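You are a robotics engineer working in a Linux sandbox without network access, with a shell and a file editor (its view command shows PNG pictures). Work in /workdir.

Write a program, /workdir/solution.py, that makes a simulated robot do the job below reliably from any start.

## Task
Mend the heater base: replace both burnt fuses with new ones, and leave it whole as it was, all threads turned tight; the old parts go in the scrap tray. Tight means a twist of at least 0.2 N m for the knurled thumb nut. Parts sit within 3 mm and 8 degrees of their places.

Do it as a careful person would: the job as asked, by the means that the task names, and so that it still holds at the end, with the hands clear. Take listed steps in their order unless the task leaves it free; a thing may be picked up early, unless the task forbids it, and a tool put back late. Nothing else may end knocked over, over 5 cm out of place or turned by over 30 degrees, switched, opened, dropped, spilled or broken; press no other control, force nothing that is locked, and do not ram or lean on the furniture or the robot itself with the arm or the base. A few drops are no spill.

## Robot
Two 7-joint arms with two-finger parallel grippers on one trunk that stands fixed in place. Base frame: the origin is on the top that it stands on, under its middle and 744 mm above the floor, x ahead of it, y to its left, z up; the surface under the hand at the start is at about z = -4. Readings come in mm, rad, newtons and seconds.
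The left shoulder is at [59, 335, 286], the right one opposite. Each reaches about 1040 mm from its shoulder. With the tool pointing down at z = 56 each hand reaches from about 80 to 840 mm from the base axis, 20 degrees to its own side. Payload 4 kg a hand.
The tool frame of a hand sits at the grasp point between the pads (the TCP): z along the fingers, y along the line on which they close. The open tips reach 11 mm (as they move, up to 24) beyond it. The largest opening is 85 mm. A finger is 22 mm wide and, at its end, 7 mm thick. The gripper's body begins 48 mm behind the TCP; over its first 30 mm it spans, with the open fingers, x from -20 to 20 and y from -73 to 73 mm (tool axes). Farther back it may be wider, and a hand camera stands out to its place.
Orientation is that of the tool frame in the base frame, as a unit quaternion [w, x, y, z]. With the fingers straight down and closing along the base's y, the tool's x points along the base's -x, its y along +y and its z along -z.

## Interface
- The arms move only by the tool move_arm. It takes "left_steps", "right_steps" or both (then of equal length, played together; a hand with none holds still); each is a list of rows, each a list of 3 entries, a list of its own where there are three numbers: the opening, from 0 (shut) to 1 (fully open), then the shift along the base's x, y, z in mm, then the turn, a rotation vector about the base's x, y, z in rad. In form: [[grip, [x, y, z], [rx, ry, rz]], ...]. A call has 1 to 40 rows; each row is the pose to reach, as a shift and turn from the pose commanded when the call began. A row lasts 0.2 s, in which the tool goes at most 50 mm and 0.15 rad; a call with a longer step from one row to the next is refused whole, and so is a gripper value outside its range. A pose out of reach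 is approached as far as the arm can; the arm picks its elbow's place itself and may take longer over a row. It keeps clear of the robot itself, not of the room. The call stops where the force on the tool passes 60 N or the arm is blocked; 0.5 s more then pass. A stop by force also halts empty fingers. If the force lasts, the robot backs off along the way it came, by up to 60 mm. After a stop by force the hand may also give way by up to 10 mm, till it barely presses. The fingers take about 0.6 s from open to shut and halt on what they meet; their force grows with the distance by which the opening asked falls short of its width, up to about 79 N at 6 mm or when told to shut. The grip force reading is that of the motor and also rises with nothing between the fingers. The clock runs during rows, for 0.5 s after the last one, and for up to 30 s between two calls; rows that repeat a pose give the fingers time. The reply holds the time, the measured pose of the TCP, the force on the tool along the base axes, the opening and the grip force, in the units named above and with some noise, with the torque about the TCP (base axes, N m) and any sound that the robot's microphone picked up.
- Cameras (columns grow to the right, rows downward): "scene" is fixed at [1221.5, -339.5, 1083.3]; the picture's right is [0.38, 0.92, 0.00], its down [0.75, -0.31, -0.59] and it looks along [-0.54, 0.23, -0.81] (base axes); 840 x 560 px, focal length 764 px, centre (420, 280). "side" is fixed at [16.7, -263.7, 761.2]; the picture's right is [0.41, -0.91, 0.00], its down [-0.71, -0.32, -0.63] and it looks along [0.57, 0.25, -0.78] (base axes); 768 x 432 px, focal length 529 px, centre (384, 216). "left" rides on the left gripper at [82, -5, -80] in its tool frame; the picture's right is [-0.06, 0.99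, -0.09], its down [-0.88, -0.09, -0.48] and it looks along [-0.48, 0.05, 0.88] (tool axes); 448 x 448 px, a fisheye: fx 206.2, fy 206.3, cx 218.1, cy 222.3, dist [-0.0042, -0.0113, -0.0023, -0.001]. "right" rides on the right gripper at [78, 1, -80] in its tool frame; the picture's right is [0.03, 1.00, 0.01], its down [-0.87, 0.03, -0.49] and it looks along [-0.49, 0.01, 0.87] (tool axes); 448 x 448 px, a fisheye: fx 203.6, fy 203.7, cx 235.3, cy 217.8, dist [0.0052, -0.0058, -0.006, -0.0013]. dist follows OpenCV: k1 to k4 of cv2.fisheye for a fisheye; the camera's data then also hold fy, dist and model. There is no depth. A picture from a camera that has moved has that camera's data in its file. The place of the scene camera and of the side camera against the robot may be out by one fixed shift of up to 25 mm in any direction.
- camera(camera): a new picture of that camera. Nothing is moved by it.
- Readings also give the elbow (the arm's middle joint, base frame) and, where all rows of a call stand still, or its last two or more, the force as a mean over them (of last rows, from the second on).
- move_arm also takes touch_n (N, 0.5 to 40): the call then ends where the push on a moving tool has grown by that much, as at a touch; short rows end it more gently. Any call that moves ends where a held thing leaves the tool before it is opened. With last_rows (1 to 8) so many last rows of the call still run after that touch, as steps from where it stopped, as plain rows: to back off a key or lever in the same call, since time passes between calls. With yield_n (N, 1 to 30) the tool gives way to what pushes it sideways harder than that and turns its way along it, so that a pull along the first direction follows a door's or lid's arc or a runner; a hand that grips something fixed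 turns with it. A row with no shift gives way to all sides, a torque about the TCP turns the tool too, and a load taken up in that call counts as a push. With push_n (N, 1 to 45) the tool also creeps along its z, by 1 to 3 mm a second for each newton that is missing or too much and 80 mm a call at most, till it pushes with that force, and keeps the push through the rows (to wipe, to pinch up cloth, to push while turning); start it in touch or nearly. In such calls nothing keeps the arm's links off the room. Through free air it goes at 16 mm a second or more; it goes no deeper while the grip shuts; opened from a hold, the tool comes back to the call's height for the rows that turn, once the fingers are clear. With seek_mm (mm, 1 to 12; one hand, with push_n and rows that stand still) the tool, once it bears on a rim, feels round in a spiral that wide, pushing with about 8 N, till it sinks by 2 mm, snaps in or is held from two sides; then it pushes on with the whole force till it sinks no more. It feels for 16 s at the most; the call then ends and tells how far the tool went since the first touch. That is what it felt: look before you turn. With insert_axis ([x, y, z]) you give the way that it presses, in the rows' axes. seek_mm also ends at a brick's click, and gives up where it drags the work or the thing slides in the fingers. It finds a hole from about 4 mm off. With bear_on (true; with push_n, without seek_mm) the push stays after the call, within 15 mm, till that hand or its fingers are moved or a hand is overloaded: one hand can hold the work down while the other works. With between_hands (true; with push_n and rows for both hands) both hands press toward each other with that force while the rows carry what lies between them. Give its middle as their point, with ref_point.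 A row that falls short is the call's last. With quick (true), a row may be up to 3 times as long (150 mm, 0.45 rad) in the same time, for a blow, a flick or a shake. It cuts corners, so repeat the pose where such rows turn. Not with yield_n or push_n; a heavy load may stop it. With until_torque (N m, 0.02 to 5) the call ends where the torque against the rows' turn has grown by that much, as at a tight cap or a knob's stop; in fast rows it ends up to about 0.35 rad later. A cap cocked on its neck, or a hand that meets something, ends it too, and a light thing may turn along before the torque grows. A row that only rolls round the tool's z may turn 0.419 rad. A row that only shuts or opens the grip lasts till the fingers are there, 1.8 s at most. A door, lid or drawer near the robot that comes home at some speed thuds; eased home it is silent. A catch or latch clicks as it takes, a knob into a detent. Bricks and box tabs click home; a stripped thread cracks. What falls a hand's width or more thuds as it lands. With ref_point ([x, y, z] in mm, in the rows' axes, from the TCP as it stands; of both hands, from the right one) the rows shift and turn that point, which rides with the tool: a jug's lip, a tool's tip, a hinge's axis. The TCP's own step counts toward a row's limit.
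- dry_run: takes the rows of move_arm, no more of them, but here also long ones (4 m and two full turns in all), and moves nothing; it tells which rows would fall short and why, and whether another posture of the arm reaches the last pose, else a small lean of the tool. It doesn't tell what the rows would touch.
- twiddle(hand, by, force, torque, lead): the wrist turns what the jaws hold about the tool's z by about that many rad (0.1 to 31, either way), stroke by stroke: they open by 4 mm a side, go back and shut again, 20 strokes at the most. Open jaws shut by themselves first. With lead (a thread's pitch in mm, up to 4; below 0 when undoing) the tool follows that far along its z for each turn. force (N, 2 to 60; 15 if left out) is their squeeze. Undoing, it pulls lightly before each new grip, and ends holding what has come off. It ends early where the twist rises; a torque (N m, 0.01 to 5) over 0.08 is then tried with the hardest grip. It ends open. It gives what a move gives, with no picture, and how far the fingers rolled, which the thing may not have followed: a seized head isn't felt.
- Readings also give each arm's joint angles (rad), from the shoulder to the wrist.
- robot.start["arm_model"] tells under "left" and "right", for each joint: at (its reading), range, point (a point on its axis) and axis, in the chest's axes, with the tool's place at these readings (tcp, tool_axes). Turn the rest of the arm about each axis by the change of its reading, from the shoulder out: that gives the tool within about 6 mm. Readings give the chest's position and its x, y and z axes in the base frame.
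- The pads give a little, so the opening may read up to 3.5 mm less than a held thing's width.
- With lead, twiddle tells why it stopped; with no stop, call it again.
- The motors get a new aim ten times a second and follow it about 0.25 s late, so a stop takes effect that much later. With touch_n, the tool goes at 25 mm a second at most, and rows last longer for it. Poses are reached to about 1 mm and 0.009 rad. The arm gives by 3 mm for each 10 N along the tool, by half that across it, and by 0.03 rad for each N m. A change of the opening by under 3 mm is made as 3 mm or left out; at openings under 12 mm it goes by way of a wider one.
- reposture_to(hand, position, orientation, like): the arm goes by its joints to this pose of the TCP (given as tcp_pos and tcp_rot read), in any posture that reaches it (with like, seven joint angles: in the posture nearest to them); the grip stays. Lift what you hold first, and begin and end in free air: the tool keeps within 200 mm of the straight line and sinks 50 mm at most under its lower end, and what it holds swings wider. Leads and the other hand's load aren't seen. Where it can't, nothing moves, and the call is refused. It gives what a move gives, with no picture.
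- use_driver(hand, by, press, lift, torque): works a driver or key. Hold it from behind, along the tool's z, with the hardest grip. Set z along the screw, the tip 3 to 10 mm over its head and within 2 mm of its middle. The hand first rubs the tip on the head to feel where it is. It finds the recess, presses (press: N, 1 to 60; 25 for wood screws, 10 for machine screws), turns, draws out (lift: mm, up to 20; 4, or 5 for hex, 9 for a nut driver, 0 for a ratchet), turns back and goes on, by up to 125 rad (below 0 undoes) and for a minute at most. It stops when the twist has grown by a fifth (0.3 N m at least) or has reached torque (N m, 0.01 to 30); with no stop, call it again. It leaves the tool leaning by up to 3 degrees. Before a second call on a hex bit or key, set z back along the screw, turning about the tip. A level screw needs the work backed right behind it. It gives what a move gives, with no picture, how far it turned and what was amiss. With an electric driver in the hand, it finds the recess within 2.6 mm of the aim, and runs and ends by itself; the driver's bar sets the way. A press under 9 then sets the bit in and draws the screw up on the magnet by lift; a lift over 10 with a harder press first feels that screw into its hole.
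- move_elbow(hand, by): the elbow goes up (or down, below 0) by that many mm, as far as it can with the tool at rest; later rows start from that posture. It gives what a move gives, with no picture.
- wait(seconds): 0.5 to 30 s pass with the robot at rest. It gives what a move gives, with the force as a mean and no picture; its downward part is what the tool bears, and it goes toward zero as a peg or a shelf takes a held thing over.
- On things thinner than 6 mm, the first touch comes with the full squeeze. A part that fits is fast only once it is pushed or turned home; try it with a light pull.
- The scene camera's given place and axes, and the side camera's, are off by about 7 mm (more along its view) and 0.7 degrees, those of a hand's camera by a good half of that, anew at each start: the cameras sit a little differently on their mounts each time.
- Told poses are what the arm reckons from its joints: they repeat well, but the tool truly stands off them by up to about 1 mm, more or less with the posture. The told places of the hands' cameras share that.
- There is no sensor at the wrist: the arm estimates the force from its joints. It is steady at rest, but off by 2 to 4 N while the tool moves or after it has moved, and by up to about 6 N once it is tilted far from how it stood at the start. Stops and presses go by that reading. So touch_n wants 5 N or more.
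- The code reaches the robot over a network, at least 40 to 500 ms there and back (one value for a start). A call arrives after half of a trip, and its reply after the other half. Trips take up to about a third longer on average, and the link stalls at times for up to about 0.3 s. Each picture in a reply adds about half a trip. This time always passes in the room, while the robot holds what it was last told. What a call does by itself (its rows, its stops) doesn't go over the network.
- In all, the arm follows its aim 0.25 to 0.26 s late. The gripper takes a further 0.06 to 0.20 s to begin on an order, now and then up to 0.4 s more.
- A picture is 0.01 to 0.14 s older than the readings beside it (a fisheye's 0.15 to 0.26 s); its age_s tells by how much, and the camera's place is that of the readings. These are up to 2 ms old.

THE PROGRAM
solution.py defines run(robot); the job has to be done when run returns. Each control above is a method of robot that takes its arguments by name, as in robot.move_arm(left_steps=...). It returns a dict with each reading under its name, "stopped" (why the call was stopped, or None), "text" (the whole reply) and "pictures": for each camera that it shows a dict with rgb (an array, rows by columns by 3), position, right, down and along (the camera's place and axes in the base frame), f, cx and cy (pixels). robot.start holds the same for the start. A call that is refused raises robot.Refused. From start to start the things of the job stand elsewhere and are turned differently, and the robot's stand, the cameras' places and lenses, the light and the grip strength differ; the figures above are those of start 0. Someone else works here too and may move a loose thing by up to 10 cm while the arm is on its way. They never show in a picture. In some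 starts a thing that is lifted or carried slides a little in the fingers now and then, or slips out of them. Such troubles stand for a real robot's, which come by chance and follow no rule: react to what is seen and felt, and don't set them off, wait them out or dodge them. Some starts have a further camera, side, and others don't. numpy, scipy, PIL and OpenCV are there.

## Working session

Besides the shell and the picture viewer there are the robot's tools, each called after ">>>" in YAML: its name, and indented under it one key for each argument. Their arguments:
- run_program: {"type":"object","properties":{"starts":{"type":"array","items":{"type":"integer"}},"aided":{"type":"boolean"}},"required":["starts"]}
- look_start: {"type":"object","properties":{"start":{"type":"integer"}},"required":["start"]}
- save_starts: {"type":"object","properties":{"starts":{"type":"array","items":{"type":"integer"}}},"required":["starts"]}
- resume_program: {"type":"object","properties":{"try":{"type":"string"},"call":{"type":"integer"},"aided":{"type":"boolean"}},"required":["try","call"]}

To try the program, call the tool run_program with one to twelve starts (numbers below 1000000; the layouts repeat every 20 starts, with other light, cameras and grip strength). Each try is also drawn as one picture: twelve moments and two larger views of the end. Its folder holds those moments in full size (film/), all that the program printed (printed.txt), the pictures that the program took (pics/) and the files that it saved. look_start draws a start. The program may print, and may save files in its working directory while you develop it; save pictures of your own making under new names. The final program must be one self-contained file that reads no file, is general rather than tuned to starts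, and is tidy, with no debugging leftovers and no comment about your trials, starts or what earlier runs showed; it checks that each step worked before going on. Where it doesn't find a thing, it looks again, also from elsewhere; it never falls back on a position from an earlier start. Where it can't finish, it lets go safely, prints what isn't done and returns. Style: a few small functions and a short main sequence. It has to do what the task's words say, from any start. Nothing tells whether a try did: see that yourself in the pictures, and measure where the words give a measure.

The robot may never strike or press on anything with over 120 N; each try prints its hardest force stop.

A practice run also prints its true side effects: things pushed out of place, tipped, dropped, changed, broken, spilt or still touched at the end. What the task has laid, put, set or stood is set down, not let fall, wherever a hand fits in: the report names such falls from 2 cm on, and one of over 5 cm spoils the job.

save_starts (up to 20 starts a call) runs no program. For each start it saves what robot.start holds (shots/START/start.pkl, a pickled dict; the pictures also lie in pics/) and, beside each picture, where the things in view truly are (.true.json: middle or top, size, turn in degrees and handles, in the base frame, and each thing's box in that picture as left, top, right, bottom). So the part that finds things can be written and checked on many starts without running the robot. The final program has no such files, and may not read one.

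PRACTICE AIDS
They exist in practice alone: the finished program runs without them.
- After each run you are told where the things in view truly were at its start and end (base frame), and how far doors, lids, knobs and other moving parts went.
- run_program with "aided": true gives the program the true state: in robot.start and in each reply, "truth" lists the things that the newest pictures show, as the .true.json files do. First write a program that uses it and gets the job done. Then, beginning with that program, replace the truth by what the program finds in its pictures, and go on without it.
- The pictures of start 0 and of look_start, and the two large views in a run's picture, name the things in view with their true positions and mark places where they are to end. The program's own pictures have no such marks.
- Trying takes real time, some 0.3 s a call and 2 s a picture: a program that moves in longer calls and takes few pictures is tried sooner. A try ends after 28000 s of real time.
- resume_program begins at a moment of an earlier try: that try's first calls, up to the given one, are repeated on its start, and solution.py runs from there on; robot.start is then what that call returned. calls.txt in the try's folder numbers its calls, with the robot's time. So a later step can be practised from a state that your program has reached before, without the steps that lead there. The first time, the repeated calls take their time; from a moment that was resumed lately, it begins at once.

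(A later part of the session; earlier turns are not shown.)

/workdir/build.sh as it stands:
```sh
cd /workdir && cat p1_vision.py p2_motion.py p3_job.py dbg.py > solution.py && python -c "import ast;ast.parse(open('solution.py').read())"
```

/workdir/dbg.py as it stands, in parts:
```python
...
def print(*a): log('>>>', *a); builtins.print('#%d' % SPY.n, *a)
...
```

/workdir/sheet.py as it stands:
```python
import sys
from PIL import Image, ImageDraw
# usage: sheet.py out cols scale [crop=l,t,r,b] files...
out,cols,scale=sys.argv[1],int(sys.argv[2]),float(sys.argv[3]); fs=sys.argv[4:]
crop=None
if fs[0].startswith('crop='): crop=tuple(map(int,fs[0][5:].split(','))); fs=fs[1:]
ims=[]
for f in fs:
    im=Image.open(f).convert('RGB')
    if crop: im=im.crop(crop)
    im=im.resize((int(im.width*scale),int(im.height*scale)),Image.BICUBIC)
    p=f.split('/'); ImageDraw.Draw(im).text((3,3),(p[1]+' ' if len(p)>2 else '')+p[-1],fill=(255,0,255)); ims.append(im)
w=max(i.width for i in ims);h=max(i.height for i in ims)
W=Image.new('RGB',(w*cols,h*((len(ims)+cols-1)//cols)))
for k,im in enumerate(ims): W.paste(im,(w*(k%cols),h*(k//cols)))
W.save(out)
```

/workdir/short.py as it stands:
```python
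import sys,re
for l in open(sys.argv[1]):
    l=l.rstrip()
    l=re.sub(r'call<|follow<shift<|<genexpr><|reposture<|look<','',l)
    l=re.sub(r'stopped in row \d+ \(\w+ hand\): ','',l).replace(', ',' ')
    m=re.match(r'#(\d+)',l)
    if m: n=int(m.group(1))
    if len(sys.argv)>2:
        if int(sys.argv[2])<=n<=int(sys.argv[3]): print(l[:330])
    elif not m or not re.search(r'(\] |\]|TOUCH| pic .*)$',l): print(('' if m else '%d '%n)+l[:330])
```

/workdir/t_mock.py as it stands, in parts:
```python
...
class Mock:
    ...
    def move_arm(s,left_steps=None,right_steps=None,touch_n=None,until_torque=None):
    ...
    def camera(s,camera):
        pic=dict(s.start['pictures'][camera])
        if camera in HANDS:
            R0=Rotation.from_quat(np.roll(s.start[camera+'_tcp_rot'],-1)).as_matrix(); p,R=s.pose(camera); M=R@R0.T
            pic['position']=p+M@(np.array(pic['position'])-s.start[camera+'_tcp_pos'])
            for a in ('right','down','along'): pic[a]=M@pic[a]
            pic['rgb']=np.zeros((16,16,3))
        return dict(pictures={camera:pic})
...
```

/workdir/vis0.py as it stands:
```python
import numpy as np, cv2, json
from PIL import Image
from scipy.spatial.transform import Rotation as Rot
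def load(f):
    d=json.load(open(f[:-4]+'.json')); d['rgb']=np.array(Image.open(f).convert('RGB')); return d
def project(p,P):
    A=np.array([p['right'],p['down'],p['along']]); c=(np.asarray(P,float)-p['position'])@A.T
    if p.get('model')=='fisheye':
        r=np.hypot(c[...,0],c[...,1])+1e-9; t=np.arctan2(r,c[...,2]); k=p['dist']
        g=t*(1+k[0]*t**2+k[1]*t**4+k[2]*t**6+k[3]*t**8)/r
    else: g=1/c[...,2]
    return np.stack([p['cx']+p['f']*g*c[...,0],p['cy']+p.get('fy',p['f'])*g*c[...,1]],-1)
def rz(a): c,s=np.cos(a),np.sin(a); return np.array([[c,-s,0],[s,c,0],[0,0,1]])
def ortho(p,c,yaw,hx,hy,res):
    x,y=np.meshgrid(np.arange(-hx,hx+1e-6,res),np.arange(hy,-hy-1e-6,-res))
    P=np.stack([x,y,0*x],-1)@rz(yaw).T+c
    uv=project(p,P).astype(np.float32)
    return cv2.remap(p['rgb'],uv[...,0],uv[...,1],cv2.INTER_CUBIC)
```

```bash
cd /workdir && mkdir -p old020 && cp p1_vision.py p2_motion.py p3_job.py dbg.py old020/; python short.py runs/020_start88/log.txt 133 300 | cut -c1-220 | grep -v "travel<\|reposture<" | head -150
```

```text
#133 l follow<grip<stroke t314 [206.4 3.2 80.3] F [-0.7 -1.8 0.8] Mz 0.09 w 25.8 82.3 q3,7 [-0.3 0.742]
#134 l screw t318 [206.3 3.6 80.8] F [-0.3 -1.4 0.8] Mz 0.21 w 25.8 82.8 q3,7 [0.271 -0.74]
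#135 l comes_off t319 [206.2 4.1 87.5] F [0.1 -2.4 0.3] Mz 0.0 w 25.8 82.5 q3,7 [0.278 -0.747]
#136 pic left comes_off<unscrew<unseat
lift test 0.54 0.21
#137 l follow<rise<unscrew t320 [206.2 3.9 132.9] F [0.7 -0.6 1.9] Mz 0.13 w 0.0 60.7 q3,7 [0.314 -0.801] the held thing left the tool; the commanded pose is now the measured one
>>> thumb nut: it slipped out of the fingers
#139 pic left look_round<rummage<findings
#141 pic left look_round<rummage<findings
#143 pic left look_round<rummage<findings
rummage 0.9543343
rummage thumb nut <[223.01  42.18  15.87] -135.3 1.000> [-39.64 -13.88  18.28]
rearrange False left [223.    42.19  55.5 ] yaw 45 pitch 0.00 width 29
#145 l follow<grip<grasp t343 [222.6 42.5 110.4] F [0.7 0.8 2.2] Mz 0.14 w 40.5 0.1 q3,7 [-0.037 1.279]
#146 l <genexpr> t345 [223.1 41.9 81.2] F [-0.8 -1.6 2.0] Mz 0.21 w 40.5 0.0 q3,7 [-0.037 1.271]
#147 l <genexpr> t346 [222.9 41.8 71.1] F [0.2 -1.0 2.2] Mz 0.15 w 40.5 0.1 q3,7 [-0.045 1.279]
#148 l <genexpr> t348 [223.6 43.1 55.9] F [0.4 -0.7 2.2] Mz 0.12 w 40.5 0.1 q3,7 [-0.033 1.264]
#149 l follow<grip<grasp t349 [223.6 43.1 56.4] F [-0.3 -1.7 4.4] Mz 0.17 w 0.0 73.2 q3,7 [-0.035 1.265]
#150 l follow<grip<release t351 [223.6 43.2 56.7] F [-0.6 -1.6 2.9] Mz 0.2 w 10.9 0.3 q3,7 [-0.035 1.265]
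#151 l follow<rise<release t352 [223.0 43.2 112.3] F [0.0 0.0 2.6] Mz 0.05 w 10.9 0.1 q3,7 [-0.059 1.267]
>>> thumb nut: the fingers missed it
#153 pic left look_round<rummage<findings
#155 pic left look_round<rummage<findings
#157 pic left look_round<rummage<findings
rummage 0.96299684
rummage thumb nut <[221.44  43.57  16.45] -156.2 1.000> [-39.58 -15.98  18.85]
rearrange False left [224.5   43.88  55.47] yaw -171 pitch 0.00 width 29
#159 l follow<grip<grasp t374 [224.4 43.8 110.6] F [0.7 -1.9 2.7] Mz 0.27 w 40.8 0.0 q3,7 [-0.028 -1.216]
#160 l <genexpr> t375 [224.6 44.1 81.1] F [0.1 -0.4 3.0] Mz 0.08 w 40.8 0.1 q3,7 [-0.024 -1.218]
#161 l <genexpr> t376 [224.4 43.7 71.5] F [-0.8 -0.7 1.0] Mz 0.16 w 40.8 0.1 q3,7 [-0.021 -1.22]
#162 l <genexpr> t378 [224.2 43.7 55.2] F [-0.6 -0.3 1.8] Mz 0.15 w 40.8 0.1 q3,7 [-0.016 -1.227]
#163 l follow<grip<grasp t380 [224.0 44.1 56.3] F [-1.2 -0.4 3.9] Mz 0.0 w 0.0 72.3 q3,7 [-0.017 -1.225]
#164 l follow<grip<release t381 [224.1 44.2 56.6] F [-0.4 1.0 4.3] Mz 0.11 w 10.9 0.3 q3,7 [-0.017 -1.225]
#165 l follow<rise<release t382 [224.8 43.9 111.1] F [0.2 -0.3 2.0] Mz 0.09 w 10.9 0.0 q3,7 [-0.023 -1.216]
>>> thumb nut: the fingers missed it
#167 pic left look_round<rummage<findings
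#169 pic left look_round<rummage<findings
#171 pic left look_round<rummage<findings
rummage 0.955681
rummage thumb nut <[221.5   44.75  16.17] -147.2 1.000> [-40.48 -16.74  18.58]
rearrange False left [221.56  44.74  55.45] yaw 78 pitch 0.00 width 29
#173 l follow<grip<grasp t406 [221.7 45.0 110.3] F [0.9 -0.8 2.1] Mz 0.02 w 42.2 0.1 q3,7 [0.035 0.75]
#174 l <genexpr> t407 [221.7 44.3 80.9] F [-0.4 -0.6 2.7] Mz -0.03 w 42.2 0.1 q3,7 [0.023 0.756]
#175 l <genexpr> t408 [221.6 44.6 72.3] F [0.1 0.0 3.3] Mz 0.15 w 42.2 0.0 q3,7 [0.024 0.75]
#176 l <genexpr> t410 [221.3 44.9 55.6] F [-0.3 -0.8 1.5] Mz 0.22 w 42.2 0.1 q3,7 [0.016 0.756]
#177 l follow<grip<grasp t412 [221.3 44.8 56.5] F [-1.1 -0.9 4.7] Mz 0.04 w 0.0 72.4 q3,7 [0.016 0.756]
#178 l follow<grip<release t413 [221.9 44.1 57.1] F [0.2 -1.4 4.7] Mz 0.1 w 10.9 0.0 q3,7 [0.016 0.756]
#179 l follow<rise<release t414 [221.4 44.7 110.8] F [-0.5 -2.8 1.6] Mz 0.1 w 10.9 0.0 q3,7 [0.012 0.744]
>>> thumb nut: the fingers missed it
#181 pic left look_round<rummage<findings
#183 pic left look_round<rummage<findings
#185 pic left look_round<rummage<findings
rummage 0.9658313
rummage thumb nut <[219.15  44.3   15.64] -125.4 1.000> [-38.55 -18.16  18.05]
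rearrange False left [217.54  53.52  55.49] yaw 100 pitch 0.00 width 29
#187 l follow<grip<grasp t442 [217.7 53.5 110.3] F [1.8 -1.9 1.6] Mz 0.01 w 40.8 0.1 q3,7 [-0.031 0.339]
#188 l <genexpr> t443 [217.8 53.7 81.6] F [0.7 -1.4 2.1] Mz 0.06 w 40.8 0.1 q3,7 [-0.031 0.333]
#189 l <genexpr> t444 [216.7 53.4 71.1] F [-0.6 -1.0 1.3] Mz 0.11 w 40.8 0.1 q3,7 [-0.019 0.314]
#190 l <genexpr> t446 [218.0 53.7 56.3] F [-0.3 -1.2 2.9] Mz -0.02 w 40.8 0.0 q3,7 [-0.028 0.326]
#191 l follow<grip<grasp t448 [217.9 53.6 56.6] F [0.4 -1.2 2.2] Mz 0.26 w 0.0 49.9 q3,7 [-0.028 0.326]
#192 l follow<grip<release t449 [218.1 53.3 57.0] F [1.1 -0.1 4.1] Mz 0.23 w 10.9 0.1 q3,7 [-0.028 0.326]
#193 l follow<rise<release t450 [217.6 53.6 110.9] F [-0.5 -1.0 1.0] Mz 0.05 w 10.9 0.1 q3,7 [-0.01 0.354]
>>> thumb nut: the fingers missed it
#195 pic left look_round<rummage<findings
#197 pic left look_round<rummage<findings
#199 pic left look_round<rummage<findings
rummage 0.9601612
rummage thumb nut <[223.47  45.03  16.29] -150.1 1.000> [-42.04 -15.5   18.7 ]
rearrange False left [232.72  42.84  55.48] yaw 165 pitch 0.00 width 29
#201 l follow<grip<grasp t476 [232.9 42.5 110.1] F [0.1 -1.0 1.0] Mz 0.13 w 40.8 0.0 q3,7 [-0.033 -0.784]
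#202 l <genexpr> t478 [232.6 43.0 81.8] F [0.1 -2.8 1.4] Mz 0.2 w 40.8 0.1 q3,7 [-0.03 -0.787]
#203 l <genexpr> t479 [232.4 43.1 71.8] F [0.2 -1.7 1.2] Mz 0.25 w 40.8 0.0 q3,7 [-0.028 -0.789]
#204 l <genexpr> t481 [233.0 42.6 54.9] F [-0.9 -1.6 1.8] Mz 0.2 w 40.8 0.0 q3,7 [-0.024 -0.791]
#205 l follow<grip<grasp t482 [233.0 42.5 56.5] F [-1.6 -1.5 5.1] Mz 0.12 w 0.0 72.7 q3,7 [-0.026 -0.791]
#206 l follow<grip<release t483 [233.2 42.4 56.9] F [0.1 -2.2 6.4] Mz 0.06 w 10.9 0.2 q3,7 [-0.024 -0.791]
#207 l follow<rise<release t485 [233.2 43.0 110.2] F [-0.3 -0.4 1.8] Mz 0.02 w 10.9 0.1 q3,7 [-0.035 -0.784]
>>> thumb nut: the fingers missed it
#208 l follow<rise<free_hands t487 [232.9 42.9 165.1] F [0.8 -0.3 2.4] Mz -0.01 w 10.9 0.0 q3,7 [-0.042 -0.778]
#210 pic left look_round<rummage<findings
#212 pic left look_round<rummage<findings
#214 pic left look_round<rummage<findings
rummage 0.9454026
rummage thumb nut <[224.94  47.84  15.81] 156.6 1.000> [-45.09 -16.35  18.22]
rearrange False left [224.93  47.83  55.36] yaw 142 pitch 0.00 width 31
#216 l follow<grip<grasp t514 [225.3 47.7 110.5] F [1.1 0.2 1.0] Mz -0.11 w 42.8 0.0 q3,7 [0.031 -0.344]
#217 l <genexpr> t516 [224.3 47.7 81.3] F [-0.2 -2.5 2.4] Mz 0.15 w 42.8 0.0 q3,7 [0.026 -0.342]
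#218 l <genexpr> t517 [225.3 48.4 71.1] F [-1.0 -1.0 1.8] Mz 0.17 w 42.8 0.1 q3,7 [0.033 -0.353]
#219 l <genexpr> t519 [225.4 47.7 66.6] F [-0.3 -1.1 2.1] Mz 0.1 w 42.8 0.1 q3,7 [0.026 -0.346] TOUCH
#220 l grasp t520 [225.2 47.9 68.4] F [-1.0 -1.9 1.9] Mz 0.11 w 42.8 0.1 q3,7 [0.028 -0.349]
#221 l follow<grip<grasp t521 [225.4 47.7 68.5] F [-0.9 -1.9 1.8] Mz 0.11 w 0.0 66.2 q3,7 [0.03 -0.349]
#222 l follow<grip<release t522 [225.4 47.8 68.5] F [-0.8 -1.9 1.7] Mz 0.1 w 10.9 0.2 q3,7 [0.03 -0.349]
#223 l follow<rise<release t523 [224.9 48.5 124.0] F [-0.3 -1.0 2.8] Mz 0.16 w 10.9 0.1 q3,7 [0.031 -0.36]
>>> thumb nut: the fingers missed it
#225 pic left look_round<rummage<findings
#227 pic left look_round<rummage<findings
#229 pic left look_round<rummage<findings
rummage 0.95194656
rummage thumb nut <[224.71  47.62  16.35] -177.8 1.000> [-44.77 -16.37  18.76]
rearrange False left [231.4   41.82  42.14] yaw 137 pitch 0.00 width 31
#231 l follow<grip<grasp t552 [232.0 41.5 97.1] F [-0.8 -0.4 3.0] Mz 0.18 w 42.8 0.0 q3,7 [-0.003 -0.278]
#232 l <genexpr> t554 [230.9 42.2 68.2] F [0.2 -2.1 1.7] Mz 0.24 w 42.8 0.0 q3,7 [-0.003 -0.279]
#233 l <genexpr> t555 [231.7 42.0 66.1] F [-1.0 -1.6 3.3] Mz 0.04 w 42.8 0.1 q3,7 [-0.007 -0.276] TOUCH
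#234 l grasp t556 [230.4 41.8 68.0] F [-1.6 -1.9 1.7] Mz 0.05 w 42.8 0.1 q3,7 [-0.003 -0.281]
#235 l follow<grip<grasp t557 [230.5 41.7 68.0] F [-1.1 -1.8 1.9] Mz -0.03 w 0.0 65.9 q3,7 [0.0 -0.286]
#236 l follow<grip<release t558 [230.5 41.7 68.0] F [-1.0 -1.7 1.9] Mz -0.02 w 10.9 0.0 q3,7 [0.0 -0.286]
#237 l follow<rise<release t560 [230.5 41.7 123.7] F [-0.8 -0.4 2.1] Mz 0.11 w 10.9 0.1 q3,7 [-0.005 -0.291]
>>> thumb nut: the fingers missed it
#239 pic left look_round<rummage<findings
#241 pic left look_round<rummage<findings
#243 pic left look_round<rummage<findings
rummage 0.9486215
rummage thumb nut <[225.11  47.71  16.17] 164.9 1.000> [-45.11 -16.14  18.57]
rearrange False left [224.95  47.87  55.5 ] yaw 45 pitch 0.00 width 29
#245 l follow<grip<grasp t584 [225.2 48.2 110.3] F [-0.7 -1.9 1.2] Mz 0.16 w 40.8 0.0 q3,7 [-0.024 1.312]
#246 l <genexpr> t586 [224.6 47.8 81.9] F [-0.8 -1.3 1.7] Mz -0.02 w 40.8 0.1 q3,7 [-0.023 1.292]
#247 l <genexpr> t587 [224.8 47.4 71.5] F [1.3 -1.2 2.1] Mz 0.11 w 40.8 0.0 q3,7 [-0.023 1.288]
#248 l <genexpr> t589 [224.9 48.0 55.0] F [1.0 -0.9 3.0] Mz 0.16 w 40.8 0.1 q3,7 [-0.028 1.295]
#249 l follow<grip<grasp t590 [225.0 47.7 56.5] F [-0.5 -1.0 7.5] Mz 0.1 w 0.0 50.1 q3,7 [-0.028 1.295]
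#250 l follow<grip<release t592 [225.1 47.6 56.9] F [1.0 -2.2 3.9] Mz 0.08 w 10.9 0.0 q3,7 [-0.03 1.295]
#251 l follow<rise<release t593 [225.2 48.4 110.8] F [0.4 -1.7 0.6] Mz 0.01 w 10.9 0.0 q3,7 [-0.051 1.295]
>>> thumb nut: the fingers missed it
#253 pic left look_round<rummage<findings
#255 pic left look_round<rummage<findings
#257 pic left look_round<rummage<findings
rummage 0.95749015
rummage thumb nut <[224.1   47.75  17.23] -65.0 1.000> [-44.45 -16.9   19.63]
rearrange False left [223.89  47.72  55.46] yaw 100 pitch 0.00 width 29
#259 l follow<grip<grasp t619 [223.6 47.2 110.8] F [1.0 -0.2 3.5] Mz 0.07 w 40.8 0.0 q3,7 [0.002 0.349]
#260 l <genexpr> t621 [224.4 48.1 81.4] F [0.9 -0.6 2.4] Mz 0.22 w 40.8 0.1 q3,7 [-0.007 0.358]
#261 l <genexpr> t622 [223.9 48.2 71.3] F [0.7 -0.8 2.2] Mz 0.16 w 40.8 0.1 q3,7 [-0.003 0.354]
#262 l <genexpr> t624 [223.4 47.3 54.9] F [0.7 -1.3 2.7] Mz 0.14 w 40.8 0.0 q3,7 [-0.012 0.358]
#263 l follow<grip<grasp t625 [223.6 47.5 56.7] F [0.5 -0.8 5.7] Mz 0.11 w 0.0 49.9 q3,7 [-0.012 0.36]
#264 l follow<grip<release t626 [223.7 47.2 57.1] F [0.9 -1.1 6.1] Mz 0.12 w 10.9 0.1 q3,7 [-0.01 0.358]
#265 l follow<rise<release t628 [223.2 47.7 111.1] F [-0.9 -0.8 0.5] Mz 0.09 w 10.9 0.0 q3,7 [-0.021 0.354]
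>>> thumb nut: the fingers missed it
#267 pic left look_round<rummage<findings
#269 pic left look_round<rummage<findings
#271 pic left look_round<rummage<findings
rummage 0.97070396
rummage thumb nut <[229.92  49.    16.22] -179.2 1.000> [-49.34 -13.51  18.62]
rearrange False left [230.16  49.14  42.03] yaw 121 pitch 0.00 width 30
#273 l follow<grip<grasp t655 [230.3 49.4 97.3] F [-0.2 -0.8 2.0] Mz 0.01 w 42.8 0.1 q3,7 [-0.031 -0.017]
#274 l <genexpr> t657 [229.8 49.0 67.6] F [-0.2 -0.2 0.9] Mz 0.14 w 42.8 0.1 q3,7 [-0.028 -0.026]
#275 l <genexpr> t658 [230.1 48.7 57.8] F [-0.2 -0.3 2.1] Mz 0.15 w 42.8 0.0 q3,7 [-0.031 -0.019]
#276 l <genexpr> t660 [230.3 49.7 41.9] F [0.2 -0.7 1.3] Mz 0.06 w 42.8 0.1 q3,7 [-0.028 -0.024]
#277 l follow<grip<grasp t661 [230.4 49.7 42.1] F [0.5 -0.6 1.6] Mz 0.05 w 27.2 82.0 q3,7 [-0.028 -0.024]
#278 l follow<rise<grasp t663 [230.7 49.2 97.4] F [-0.1 0.0 1.2] Mz 0.11 w 26.9 82.4 q3,7 [-0.049 -0.01]
#279 pic scene fixed_views<free_spots<set_aside<rearrange
#280 pic side fixed_views<free_spots<set_aside<rearrange
#283 l <genexpr> t670 [423.0 107.8 39.3] F [0.2 -0.5 2.6] Mz 0.24 w 25.8 82.3 q3,7 [-0.002 -0.04]
```

```bash
cd /workdir && grep -h "^feel\|^fit" runs/020_start*/log.txt | awk '{print $1,$2,$3,$NF}' | sort | awk '{k=$1" "$2" "$3; a[k]=a[k]" "$4} END{for(k in a) print k":"a[k]}'; grep -h "^twists" runs/020_start*/log.txt; cat pic.py; cat short.py
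```

```text
feel new fuse: 0.1 0.1 0.1 0.1 0.2 0.2 0.2 0.2 0.2 0.2 0.2 0.3 0.4 0.4 0.4 0.5 0.5 0.5 0.5 0.5 0.6 0.6 0.6 0.8
feel clamp bar: 0.1 0.1 0.2 0.2 0.2 0.3 0.4 0.4 0.4 0.5 0.5 0.6
feel thumb nut: -4.9 -5.0 0.0 0.2 0.2 0.3 0.3 0.4 0.4 0.4 0.5 0.6 0.6 0.7 0.8 1.0
fit new fuse: -0.03] -0.03] -0.55] -0.55] 0.01] 0.06] 0.13] 0.13] 0.14] 0.14] 0.16] 0.19] 0.19] 0.21] 0.22] 0.22] 0.23] 0.23] 0.29] 0.29] 0.31] 0.31] 0.35] 0.35] 0.35] 0.35] 0.36] 0.36] 0.37] 0.37] 0.38] 0.38] 0.39] 0.39] 0.39] 0.39] 0.39] 0.45] 0.45] 0.49] 0.53] 0.53] 0.57] 0.67] 1.67] 1.67] 2.14] 2.14]
fit thumb nut: 4.82] 5.74] 5.74] 5.91] 5.91] 6.02] 6.19] 6.19] 6.29] 6.29] 6.31] 6.31] 6.53] 6.53] 6.67] 6.67] 6.84] 6.94] 7.05] 7.15] 7.19] 7.19] 7.57] 7.57]
fit clamp bar: -0.07] 0.03] 0.08] 0.18] 0.35] 0.35] 0.44] 0.44] 0.45] 0.45] 0.64] 0.72] 0.72] 0.74] 2.66] 2.66] ] ] ] ] ] ] ] ]
twists [0.   0.17 0.16 0.62 0.41 0.28 0.37 0.27 0.25 0.12 0.23 0.47]
twists [0.02 0.04 0.11 0.42 0.45 0.73]
twists [-0.02  0.04 -0.05  0.43  0.34  0.47]
twists [ 0.06 -0.01 -0.01  0.22  0.15  0.26  0.21  0.57  0.24  0.42]
twists [-0.14 -0.13 -0.09  0.19  0.31  0.42]
twists [-0.05 -0.11 -0.19  0.23  0.38  0.44]
twists [0.05 0.05 0.01 0.4  0.46 0.66]
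twists [-0.01 -0.12 -0.14  0.38  0.36  0.21]
twists [0.1  0.04 0.02 0.33 0.24 0.42 0.46 0.67]
twists [-0.02 -0.06 -0.09  0.23  0.35  0.39  0.56]
twists [-0.23 -0.16 -0.18  0.2   0.29  0.37]
twists [-0.08 -0.15  0.01  0.35  0.38  0.32]
import sys,re,glob
def pic(run,n):
    ns=[int(m.group(1)) for m in re.finditer(r'^#(\d+) pic',open(f'runs/{run}/log.txt').read(),re.M)]
    fs=sorted((f for f in glob.glob(f'runs/{run}/pics/*.png') if '/000_' not in f),key=lambda f:int(f.split('/')[-1].split('_')[0]))
    return fs[max(k for k,m in enumerate(ns) if m<=int(n))]
if __name__=='__main__': print(*[pic(sys.argv[1],n) for n in sys.argv[2:]])
import sys,re
for l in open(sys.argv[1]):
    l=l.rstrip()
    l=re.sub(r'call<|follow<shift<|<genexpr><|reposture<|look<','',l)
    l=re.sub(r'stopped in row \d+ \(\w+ hand\): ','',l).replace(', ',' ')
    m=re.match(r'#(\d+)',l)
    if m: n=int(m.group(1))
    if len(sys.argv)>2:
        if int(sys.argv[2])<=n<=int(sys.argv[3]): print(l[:330])
    elif not m or not re.search(r'(\] |\]|TOUCH| pic .*)$',l): print(('' if m else '%d '%n)+l[:330])
```

```bash
cd /workdir && python short.py runs/020_start80/log.txt 412 446 | cut -c1-220; ls runs/020_start80; cat runs/020_start80/printed.txt | tail
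```

```text
#412 r screw t840 [566.6 16.6 74.7] F [1.7 0.3 -2.2] Mz 0.23 w 40.2 0.0 q3,7 [-0.251 0.878]
#413 r follow<grip<stroke t841 [566.7 16.7 75.0] F [1.7 0.5 -1.4] Mz 0.25 w 25.9 61.7 q3,7 [-0.25 0.876]
#414 r screw t845 [566.8 15.9 74.7] F [1.3 -0.8 -2.3] Mz 0.12 w 25.9 62.1 q3,7 [0.222 -0.859]
#415 r follow<grip<stroke t846 [566.8 15.9 74.6] F [1.1 -0.5 -2.5] Mz 0.1 w 40.2 0.1 q3,7 [0.222 -0.859]
#416 r screw t850 [566.1 16.6 74.8] F [1.6 0.2 -0.8] Mz 0.09 w 40.2 0.0 q3,7 [-0.236 0.874]
#417 r follow<grip<stroke t852 [566.2 16.5 74.8] F [1.5 0.3 -0.7] Mz 0.11 w 25.9 61.9 q3,7 [-0.236 0.874]
#418 r screw t856 [566.5 16.2 74.4] F [2.0 0.5 -1.9] Mz 0.22 w 25.9 61.9 q3,7 [0.23 -0.86]
#419 r follow<grip<stroke t857 [566.4 16.2 74.4] F [1.9 0.6 -2.2] Mz 0.23 w 40.2 0.1 q3,7 [0.23 -0.86]
#420 r screw t861 [566.4 16.5 74.8] F [-0.4 0.1 -1.7] Mz 0.29 w 40.2 0.0 q3,7 [-0.255 0.866]
#421 r follow<grip<stroke t862 [566.5 16.6 74.9] F [0.2 -0.2 -1.5] Mz 0.3 w 25.2 61.7 q3,7 [-0.255 0.866]
#422 r screw t866 [566.5 16.1 74.6] F [0.9 0.1 -1.5] Mz 0.32 w 25.2 62.4 q3,7 [0.098 -0.442] the torque grew by the amount asked; the commanded pose is now the measured one
#423 r follow<grip<tighten t868 [566.5 16.1 74.6] F [0.5 -0.1 -1.7] Mz 0.12 w 39.9 0.0 q3,7 [0.098 -0.447]
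#424 r screw t868 [566.5 15.9 74.6] F [2.5 -1.1 0.4] Mz 0.0 w 39.9 0.1 q3,7 [0.11 -0.49]
#425 r screw t869 [566.4 16.0 74.6] F [-0.1 0.0 -1.6] Mz 0.17 w 39.9 0.0 q3,7 [0.122 -0.534]
#426 r screw t870 [566.3 16.2 74.5] F [0.9 1.4 -1.7] Mz 0.16 w 39.9 0.1 q3,7 [0.133 -0.576]
#427 r follow<grip<tighten t872 [566.5 15.9 74.5] F [1.4 -0.7 -1.2] Mz 0.21 w 25.9 61.5 q3,7 [0.133 -0.574]
#428 r screw t872 [566.4 15.9 74.5] F [0.4 -0.7 -1.4] Mz 0.62 w 25.9 62.0 q3,7 [0.141 -0.606]
#429 r screw t873 [566.5 15.9 74.5] F [2.2 0.9 0.4] Mz 0.41 w 25.9 62.0 q3,7 [0.155 -0.651]
#430 r screw t874 [566.5 15.9 74.5] F [1.9 -0.2 -2.6] Mz 0.28 w 25.9 61.8 q3,7 [0.168 -0.702]
#431 r screw t875 [566.6 15.8 74.5] F [0.5 0.3 -1.1] Mz 0.37 w 25.9 60.9 q3,7 [0.18 -0.742]
#432 r screw t876 [566.7 15.7 74.5] F [2.6 1.1 -2.1] Mz 0.27 w 25.5 61.7 q3,7 [0.192 -0.787]
#433 r screw t876 [566.7 15.7 74.5] F [1.6 0.7 -1.1] Mz 0.25 w 25.5 61.6 q3,7 [0.204 -0.833]
#434 r screw t877 [566.8 15.6 74.5] F [2.5 -0.6 -0.6] Mz 0.12 w 25.2 61.7 q3,7 [0.216 -0.878]
#435 r screw t878 [566.8 15.6 74.5] F [1.3 -0.3 -0.9] Mz 0.23 w 24.8 62.1 q3,7 [0.227 -0.918]
#436 r screw t879 [566.7 15.6 74.5] F [2.0 0.0 -0.9] Mz 0.47 w 24.8 61.4 q3,7 [0.237 -0.955]
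twists [0.   0.17 0.16 0.62 0.41 0.28 0.37 0.27 0.25 0.12 0.23 0.47]
#437 r follow<grip<release t880 [566.7 15.6 74.4] F [1.9 0.3 -1.0] Mz 0.21 w 35.7 0.0 q3,7 [0.239 -0.963]
#438 r follow<rise<release t882 [566.8 15.9 129.6] F [0.7 -2.2 -2.1] Mz 0.1 w 35.7 0.0 q3,7 [0.248 -0.979]
#439 r follow<grip<feel_top t883 [566.7 15.9 129.5] F [1.0 -1.9 -1.5] Mz 0.08 w 19.6 0.0 q3,7 [0.248 -0.977]
#440 r travel<approach t886 [567.0 16.7 129.7] F [2.0 0.0 -0.4] Mz 0.23 w 19.6 0.1 q3,7 [-0.017 0.0]
#441 r <genexpr> t888 [566.5 16.8 100.7] F [3.3 -0.2 -0.7] Mz 0.08 w 19.6 0.1 q3,7 [-0.017 -0.002]
#442 r <genexpr> t889 [566.7 16.7 92.4] F [1.3 0.0 -1.6] Mz 0.3 w 19.6 0.1 q3,7 [-0.014 -0.01]
#443 r <genexpr> t891 [567.4 17.0 84.6] F [0.8 -0.5 -1.3] Mz 0.25 w 19.6 0.1 q3,7 [-0.019 0.0] TOUCH
feel thumb nut 0.8
#444 r follow<rise<feel_top t893 [566.7 16.7 139.5] F [1.1 -0.5 -1.3] Mz 0.06 w 19.6 0.1 q3,7 [-0.023 0.0]
#445 r follow<rise t894 [566.9 16.2 199.6] F [-0.4 0.5 -1.8] Mz 0.11 w 19.6 0.0 q3,7 [-0.024 0.0]
#446 pic right look
calls.txt
film
film.png
log.txt
pics
printed.txt
solution.py
```

```bash
cd /workdir && python sheet.py tmp/a.png 3 1.3 $(python pic.py 020_start88 139 141 143 267 269 271) && python sheet.py tmp/b.png 3 1.3 $(python pic.py 019_start53 882 884 886)
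```

```text
(no output)
```

View /workdir/tmp/a.png

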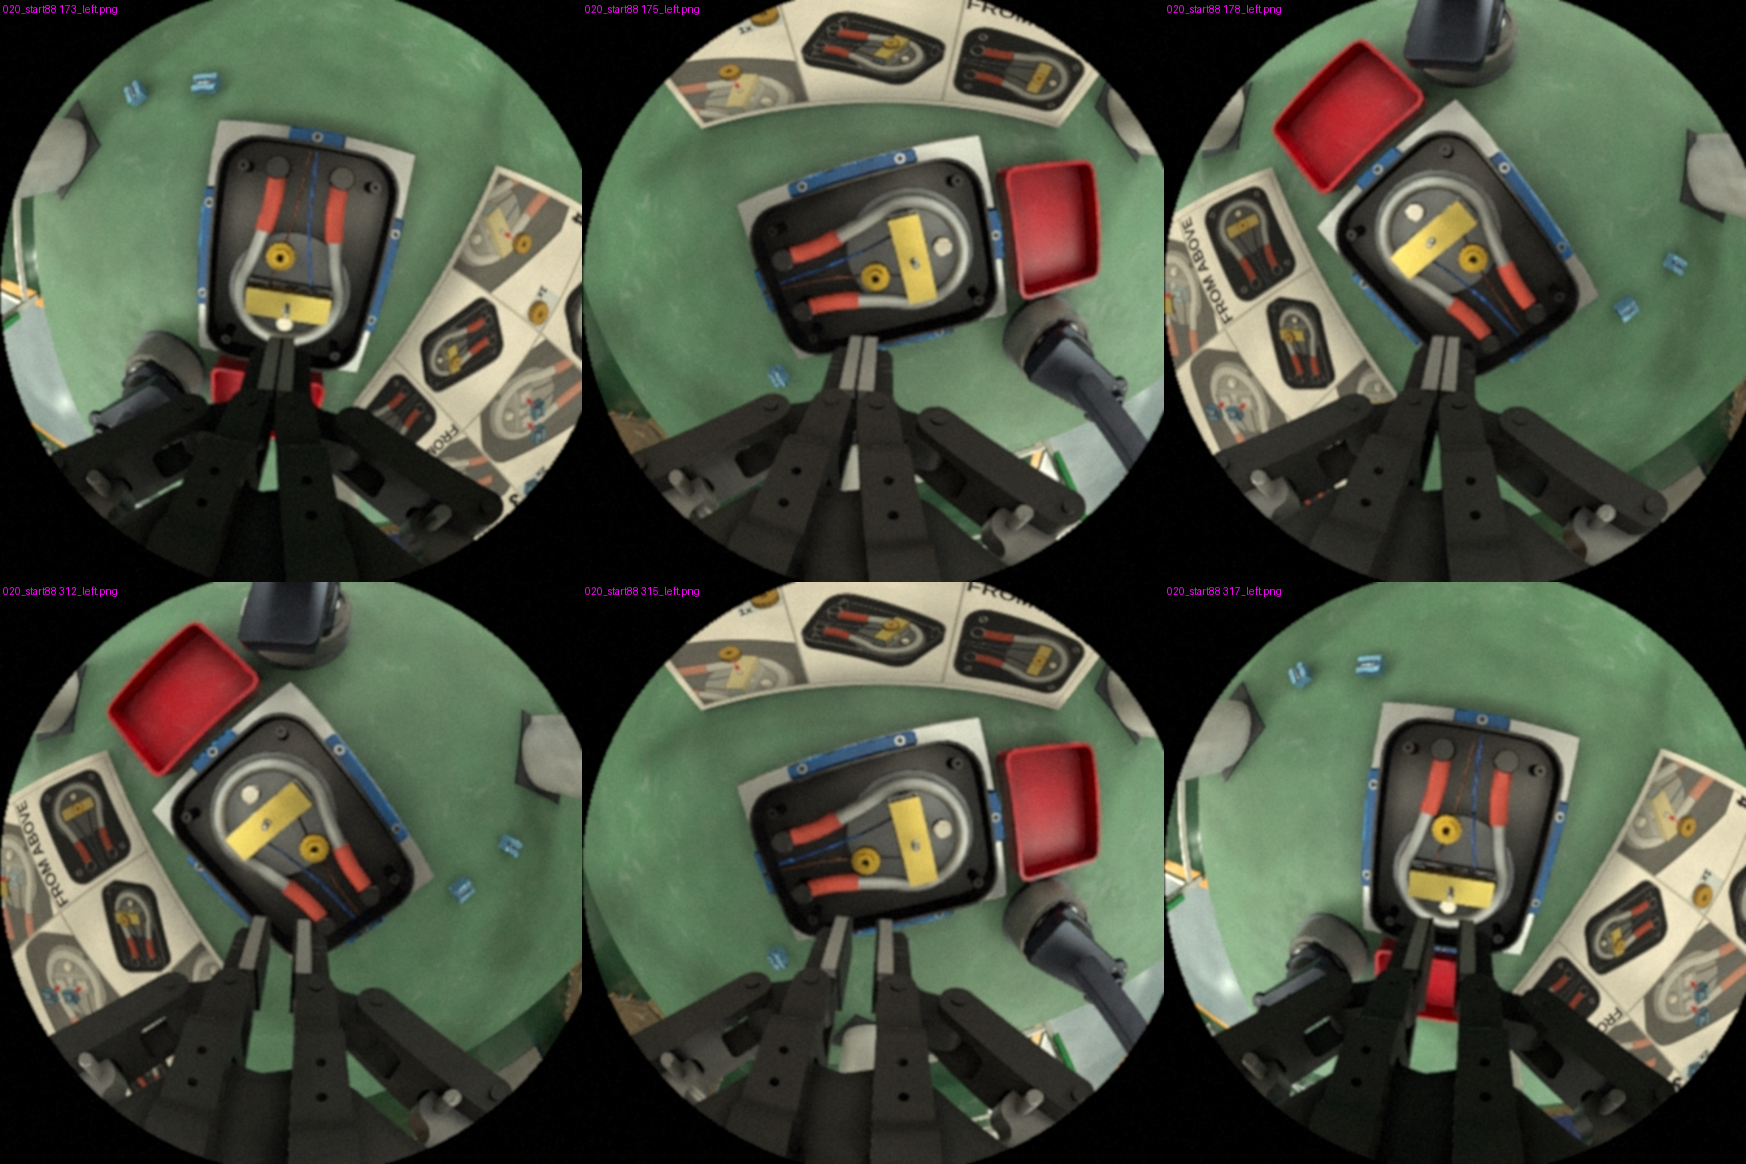

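View /workdir/tmp/b.png

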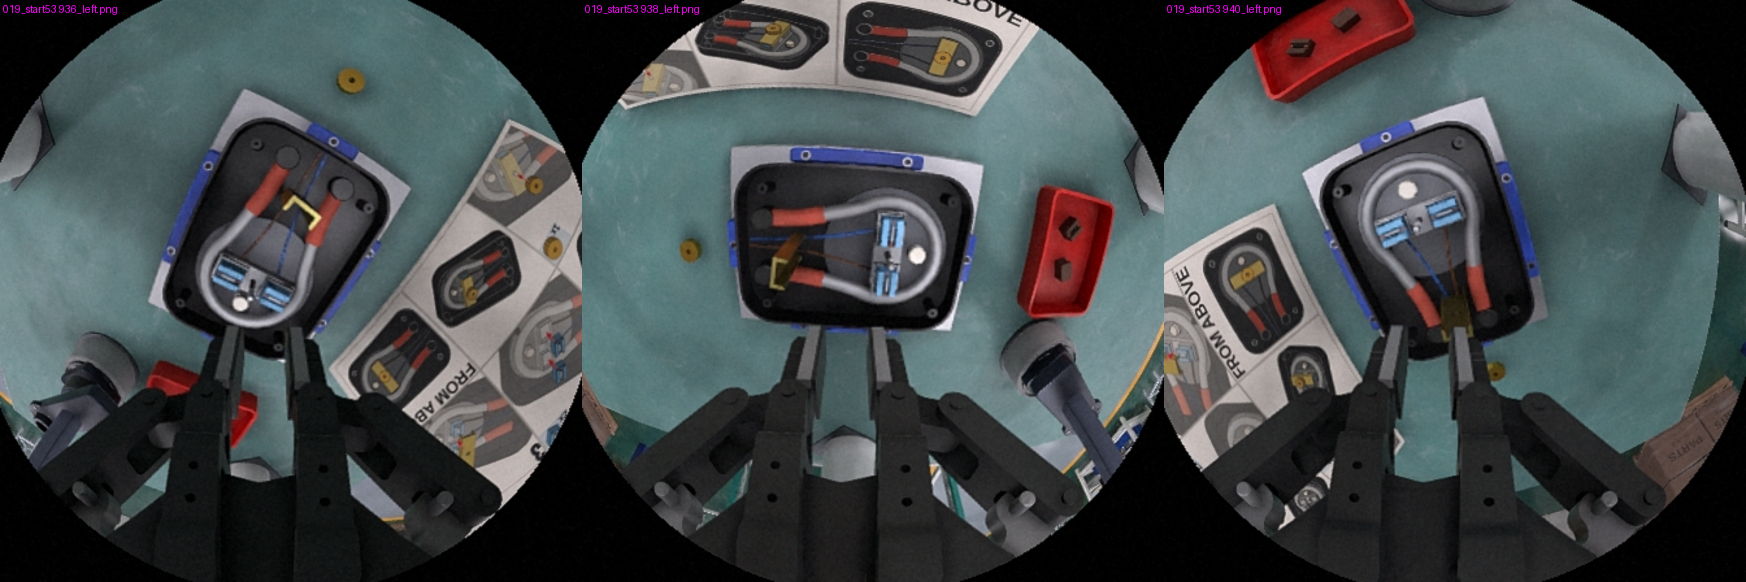

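```bash
cd /workdir && cat > solution.py <<'EOF'
import numpy as np
from scipy.spatial.transform import Rotation as R
def run(robot):
    def mv(g, dz, n=1, **k):
        return robot.move_arm(right_steps=[[g, [0, 0, 0], [0, 0, dz * (i + 1) / n]] for i in range(n)], **k)
    def yaw(r):
        m = R.from_quat(np.roll(r['right_tcp_rot'], -1)).as_matrix(); return np.degrees(np.arctan2(-m[0, 1], m[1, 1]))
    def nut():
        t = robot.camera(camera='right')['truth']
        return [(round(x['yaw'], 1), x['centre'][2]) for x in t if 'nut' in x['name']]
    f = open('log.txt', 'w')
    r = mv(0.47, 0, 2)
    base = []
    for i in range(10):
        r = mv(0.47, -0.03); base.append(r['right_moment'][2])
    print('base', base, np.mean(base), nut(), file=f)
    mv(0, 0, 2)
    for i in range(80):
        r = mv(0, -0.035)
        print(i, '%.1f' % yaw(r), r['right_moment'][2], r['right_grip_width'], nut() if i % 2 else '', file=f)
    r = mv(0.47, 0, 2)
    base = []
    for i in range(10):
        r = mv(0.47, -0.01); base.append(r['right_moment'][2])
    print('base', base, np.mean(base), nut(), file=f)
    f.close()
EOF
grep -n "^ *42[0-2]" runs/020_start80/calls.txt | cut -c1-200
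```

```text
420:420 860.8 s move_arm
421:421 862.2 s move_arm
422:422 866.1 s move_arm
```

>>> resume_program:
  try: "020_start80"
  call: 420
  aided: true

```text
start 80: the program ran to its end; ended at 953 s after 145 calls; force stops 0; side effects: the hand isn't clear of cm fuse1; picture: runs/021_start80/film.png
truly, at the start (base frame, mm): clamp bar middle [567.0, 16.0, 41.0], turned 0.0 degrees; new fuse middle [234.0, -56.0, 4.0], turned 105.0 degrees; new fuse middle [418.0, 138.0, 4.0], turned 160.0 degrees; knurled thumb nut middle [567.0, 16.0, 55.0], turned -109.0 degrees; scrap tray top [807.0, -125.0, -1.0], turned 21.0 degrees; leaflet middle [557.0, 295.0, 135.0], turned 4.0 degrees; coffee maker heater base middle [533.0, 16.0, 34.0], turned 0.0 degrees
truly, at the end (base frame, mm): clamp bar middle [568.0, 16.0, 41.0], turned -1.0 degrees; new fuse middle [567.0, -7.0, 35.0], turned 179.0 degrees; new fuse middle [567.0, 39.0, 35.0], turned 179.0 degrees; knurled thumb nut middle [567.0, 16.0, 54.0], turned 25.0 degrees; burnt fuse middle [793.0, -104.0, 8.0], turned -60.0 degrees; burnt fuse middle [818.0, -146.0, 8.0], turned -90.0 degrees; scrap tray top [807.0, -125.0, -1.0], turned 21.0 degrees; coffee maker heater base middle [533.0, 16.0, 34.0], turned -1.0 degrees; leaflet middle [557.0, 295.0, 135.0], turned 4.0 degrees; scrap tray middle [807.0, -125.0, 10.0], turned 21.0 degrees
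```

```bash
cd /workdir && sh build.sh; cat runs/021_start80/log.txt | sed 's/np.float64//g' | paste - - | cut -c1-200
```

```text
base [0.34, 0.22, 0.21, 0.05, 0.24, 0.28, 0.33, 0.14, 0.18, 0.16] 0.215 [(135.0, 54.0)]	0 -107.1 0.23 25.5 
1 -109.1 0.08 25.5 [(131.0, 54.0)]	2 -111.1 0.19 25.5 
3 -113.1 0.18 25.5 [(127.0, 54.0)]	4 -115.1 0.1 25.5 
5 -117.1 0.12 25.5 [(123.0, 54.0)]	6 -119.1 0.22 25.5 
7 -121.1 0.23 25.5 [(119.0, 54.0)]	8 -123.2 0.29 25.5 
9 -125.2 0.22 25.5 [(115.0, 54.0)]	10 -127.2 0.17 25.5 
11 -129.2 0.26 25.5 [(111.0, 54.0)]	12 -131.2 0.16 25.5 
13 -133.2 0.21 25.5 [(107.0, 54.0)]	14 -135.2 0.21 25.5 
15 -137.1 0.16 25.5 [(103.0, 54.0)]	16 -139.1 0.17 25.5 
17 -141.2 0.24 25.5 [(99.0, 54.0)]	18 -143.2 0.18 25.5 
19 -145.2 0.33 25.5 [(95.0, 54.0)]	20 -147.2 0.37 25.5 
21 -149.1 0.4 25.5 [(91.0, 54.0)]	22 -151.2 0.37 25.5 
23 -153.2 0.35 25.5 [(87.0, 54.0)]	24 -155.4 0.2 25.5 
25 -157.0 0.27 25.5 [(83.0, 54.0)]	26 -159.3 0.19 25.5 
27 -161.1 0.25 25.5 [(79.0, 54.0)]	28 -163.1 0.2 25.5 
29 -165.2 0.27 25.5 [(76.0, 54.0)]	30 -167.1 0.29 25.5 
31 -169.2 0.21 25.5 [(75.0, 54.0)]	32 -171.2 0.19 25.2 
33 -173.3 0.21 25.2 [(75.0, 54.0)]	34 -175.2 0.34 24.8 
35 -177.3 0.46 24.8 [(74.0, 54.0)]	36 -179.2 0.35 24.8 
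37 178.9 0.2 24.8 [(70.0, 54.0)]	38 176.9 0.38 24.8 
39 175.0 0.3 24.8 [(67.0, 54.0)]	40 173.0 0.21 24.8 
41 171.1 0.2 24.8 [(63.0, 54.0)]	42 169.0 0.33 24.8 
43 167.1 0.32 24.8 [(59.0, 54.0)]	44 165.1 0.37 24.8 
45 163.0 0.54 24.8 [(56.0, 54.0)]	46 161.2 0.61 24.8 
47 159.0 0.69 24.8 [(52.0, 54.0)]	48 157.3 0.67 24.8 
49 155.2 0.61 24.8 [(49.0, 54.0)]	50 153.2 0.48 24.8 
51 151.4 0.6 24.8 [(45.0, 54.0)]	52 149.4 0.55 24.8 
53 147.4 0.48 24.8 [(42.0, 54.0)]	54 145.4 0.56 24.8 
55 143.6 0.66 25.2 [(39.0, 54.0)]	56 141.6 0.66 25.2 
57 139.4 0.65 25.2 [(36.0, 54.0)]	58 137.4 0.6 25.2 
59 135.5 0.73 25.2 [(33.0, 54.0)]	60 133.6 0.75 25.2 
61 131.2 0.53 25.5 [(31.0, 54.0)]	62 129.3 0.57 25.5 
63 127.3 0.67 25.5 [(29.0, 54.0)]	64 125.2 0.53 25.5 
65 123.1 0.55 25.5 [(28.0, 54.0)]	66 120.9 0.5 25.9 
67 118.9 0.43 25.9 [(27.0, 54.0)]	68 116.8 0.49 25.9 
69 114.7 0.33 25.9 [(26.0, 54.0)]	70 112.4 0.21 25.9 
71 110.8 0.24 25.5 [(26.0, 54.0)]	72 108.6 0.31 25.5 
73 106.6 0.22 25.5 [(26.0, 54.0)]	74 104.4 0.14 25.2 
75 102.1 0.1 25.2 [(26.0, 54.0)]	76 100.3 0.35 24.8 
77 98.8 0.43 24.8 [(26.0, 54.0)]	78 97.0 0.54 24.8 
79 95.1 0.67 24.8 [(25.0, 54.0)]	base [0.28, 0.25, 0.31, 0.3, 0.32, 0.34, 0.27, 0.32, 0.34, 0.36] 0.309 [(25.0, 54.0)]
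```

```bash
cd /workdir
grep -h -A1 "^rummage [0-9]" runs/019_start*/log.txt runs/020_start*/log.txt | grep -v "^--" | paste - - | awk '{printf "%.2f %s %s\n", $2, $4, $5}' | sort -n | uniq -c | head -20
grep -n -B8 -m1 "no clear way" runs/019_start57/log.txt | cut -c1-200; grep -m3 "^<" runs/019_start57/log.txt; cat runlib.py
```

```text
      1 0.00 l call<reposture<travel<approach
      2 0.02 l call<reposture<travel<approach
      1 0.02 r call<reposture<travel<approach
      1 0.03 r call<reposture<travel<approach
      2 0.04 l call<reposture<travel<approach
      1 0.18 r call<reposture<travel<approach
      1 0.19 l call<reposture<travel<approach
      1 0.20 r call<reposture<travel<approach
      1 0.28 l call<reposture<travel<approach
      1 0.29 l call<reposture<travel<approach
      1 0.36 burnt fuse
      1 0.37 burnt fuse
      2 0.38 burnt fuse
      3 0.39 burnt fuse
      4 0.40 burnt fuse
      1 0.50 new fuse
      1 0.69 burnt fuse
      1 0.89 clamp bar
      2 0.90 clamp bar
      1 0.92 thumb nut
162-#152 r call<follow<grip<grasp t360 [271.5, 18.0, 75.1] F [-1.2, -0.1, -1.1] Mz 0.1 w 39.9 0.1 q3,7 [-0.049, 0.546] 
163-#153 r call<follow<shift<<genexpr> t361 [271.4, 17.8, 45.7] F [-1.6, 0.1, 0.1] Mz 0.09 w 39.9 0.0 q3,7 [-0.012, 0.576] 
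164-#154 r call<follow<shift<<genexpr> t362 [271.5, 18.0, 36.7] F [-1.6, 0.5, 1.3] Mz -0.01 w 39.9 0.1 q3,7 [-0.012, 0.574] 
165-#155 r call<follow<shift<<genexpr> t364 [271.5, 18.1, 20.0] F [-1.4, 0.8, -0.5] Mz 0.12 w 39.9 0.1 q3,7 [-0.005, 0.564] 
166-#156 r call<follow<grip<grasp t366 [271.3, 18.0, 20.1] F [-1.7, 0.9, -0.1] Mz 0.12 w 26.1 68.2 q3,7 [-0.005, 0.564] 
167-#157 r call<follow<rise<grasp t367 [271.3, 18.6, 75.3] F [0.6, 0.1, -2.1] Mz -0.01 w 26.1 68.2 q3,7 [-0.016, 0.559] 
168-#158 pic scene fixed_views<free_spots<set_aside<rearrange
169-#159 pic side fixed_views<free_spots<set_aside<rearrange
170:>>> thumb nut: the arm finds no clear way
<[264.67 127.29   0.  ] 269.1 0.950> <[ 163.01 -105.66    0.  ] 93.3 0.996> <[381.03  12.57   0.  ] 266.0 1.016>
<[263.39 127.16  -5.8 ] 269.3 0.967> [ 1.34  0.76 -3.91  0.   -0.01 -0.  ] <[383.56   7.45   0.  ] 266.4 1.040> ERR [0.39 0.16] 0 tilt 0
from t_swing import *
from vis0 import load
from pic import pic
import glob,re
np.set_printoptions(suppress=True,precision=2,linewidth=200)
def state(run):
    for l in open(f'runs/{run}/log.txt'):
        m=re.match(r'<\[(.*?)\] ([-\d.]+) ([\d.]+)> \[(.*?)\]',l)
        if m: return Place(np.array(m.group(1).split(),float),np.radians(float(m.group(2))),float(m.group(3))),np.array(m.group(4).split(),float)
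def calls(run,pat): return [m.group(1) for m in re.finditer(r'^#(\d+) pic .*'+pat,open(f'runs/{run}/log.txt').read(),re.M)]
def view(run,n): return View('left',load(pic(run,n)),state(run)[1])
RUNS=lambda g:[r[5:] for r in sorted(glob.glob('runs/'+g))]
```

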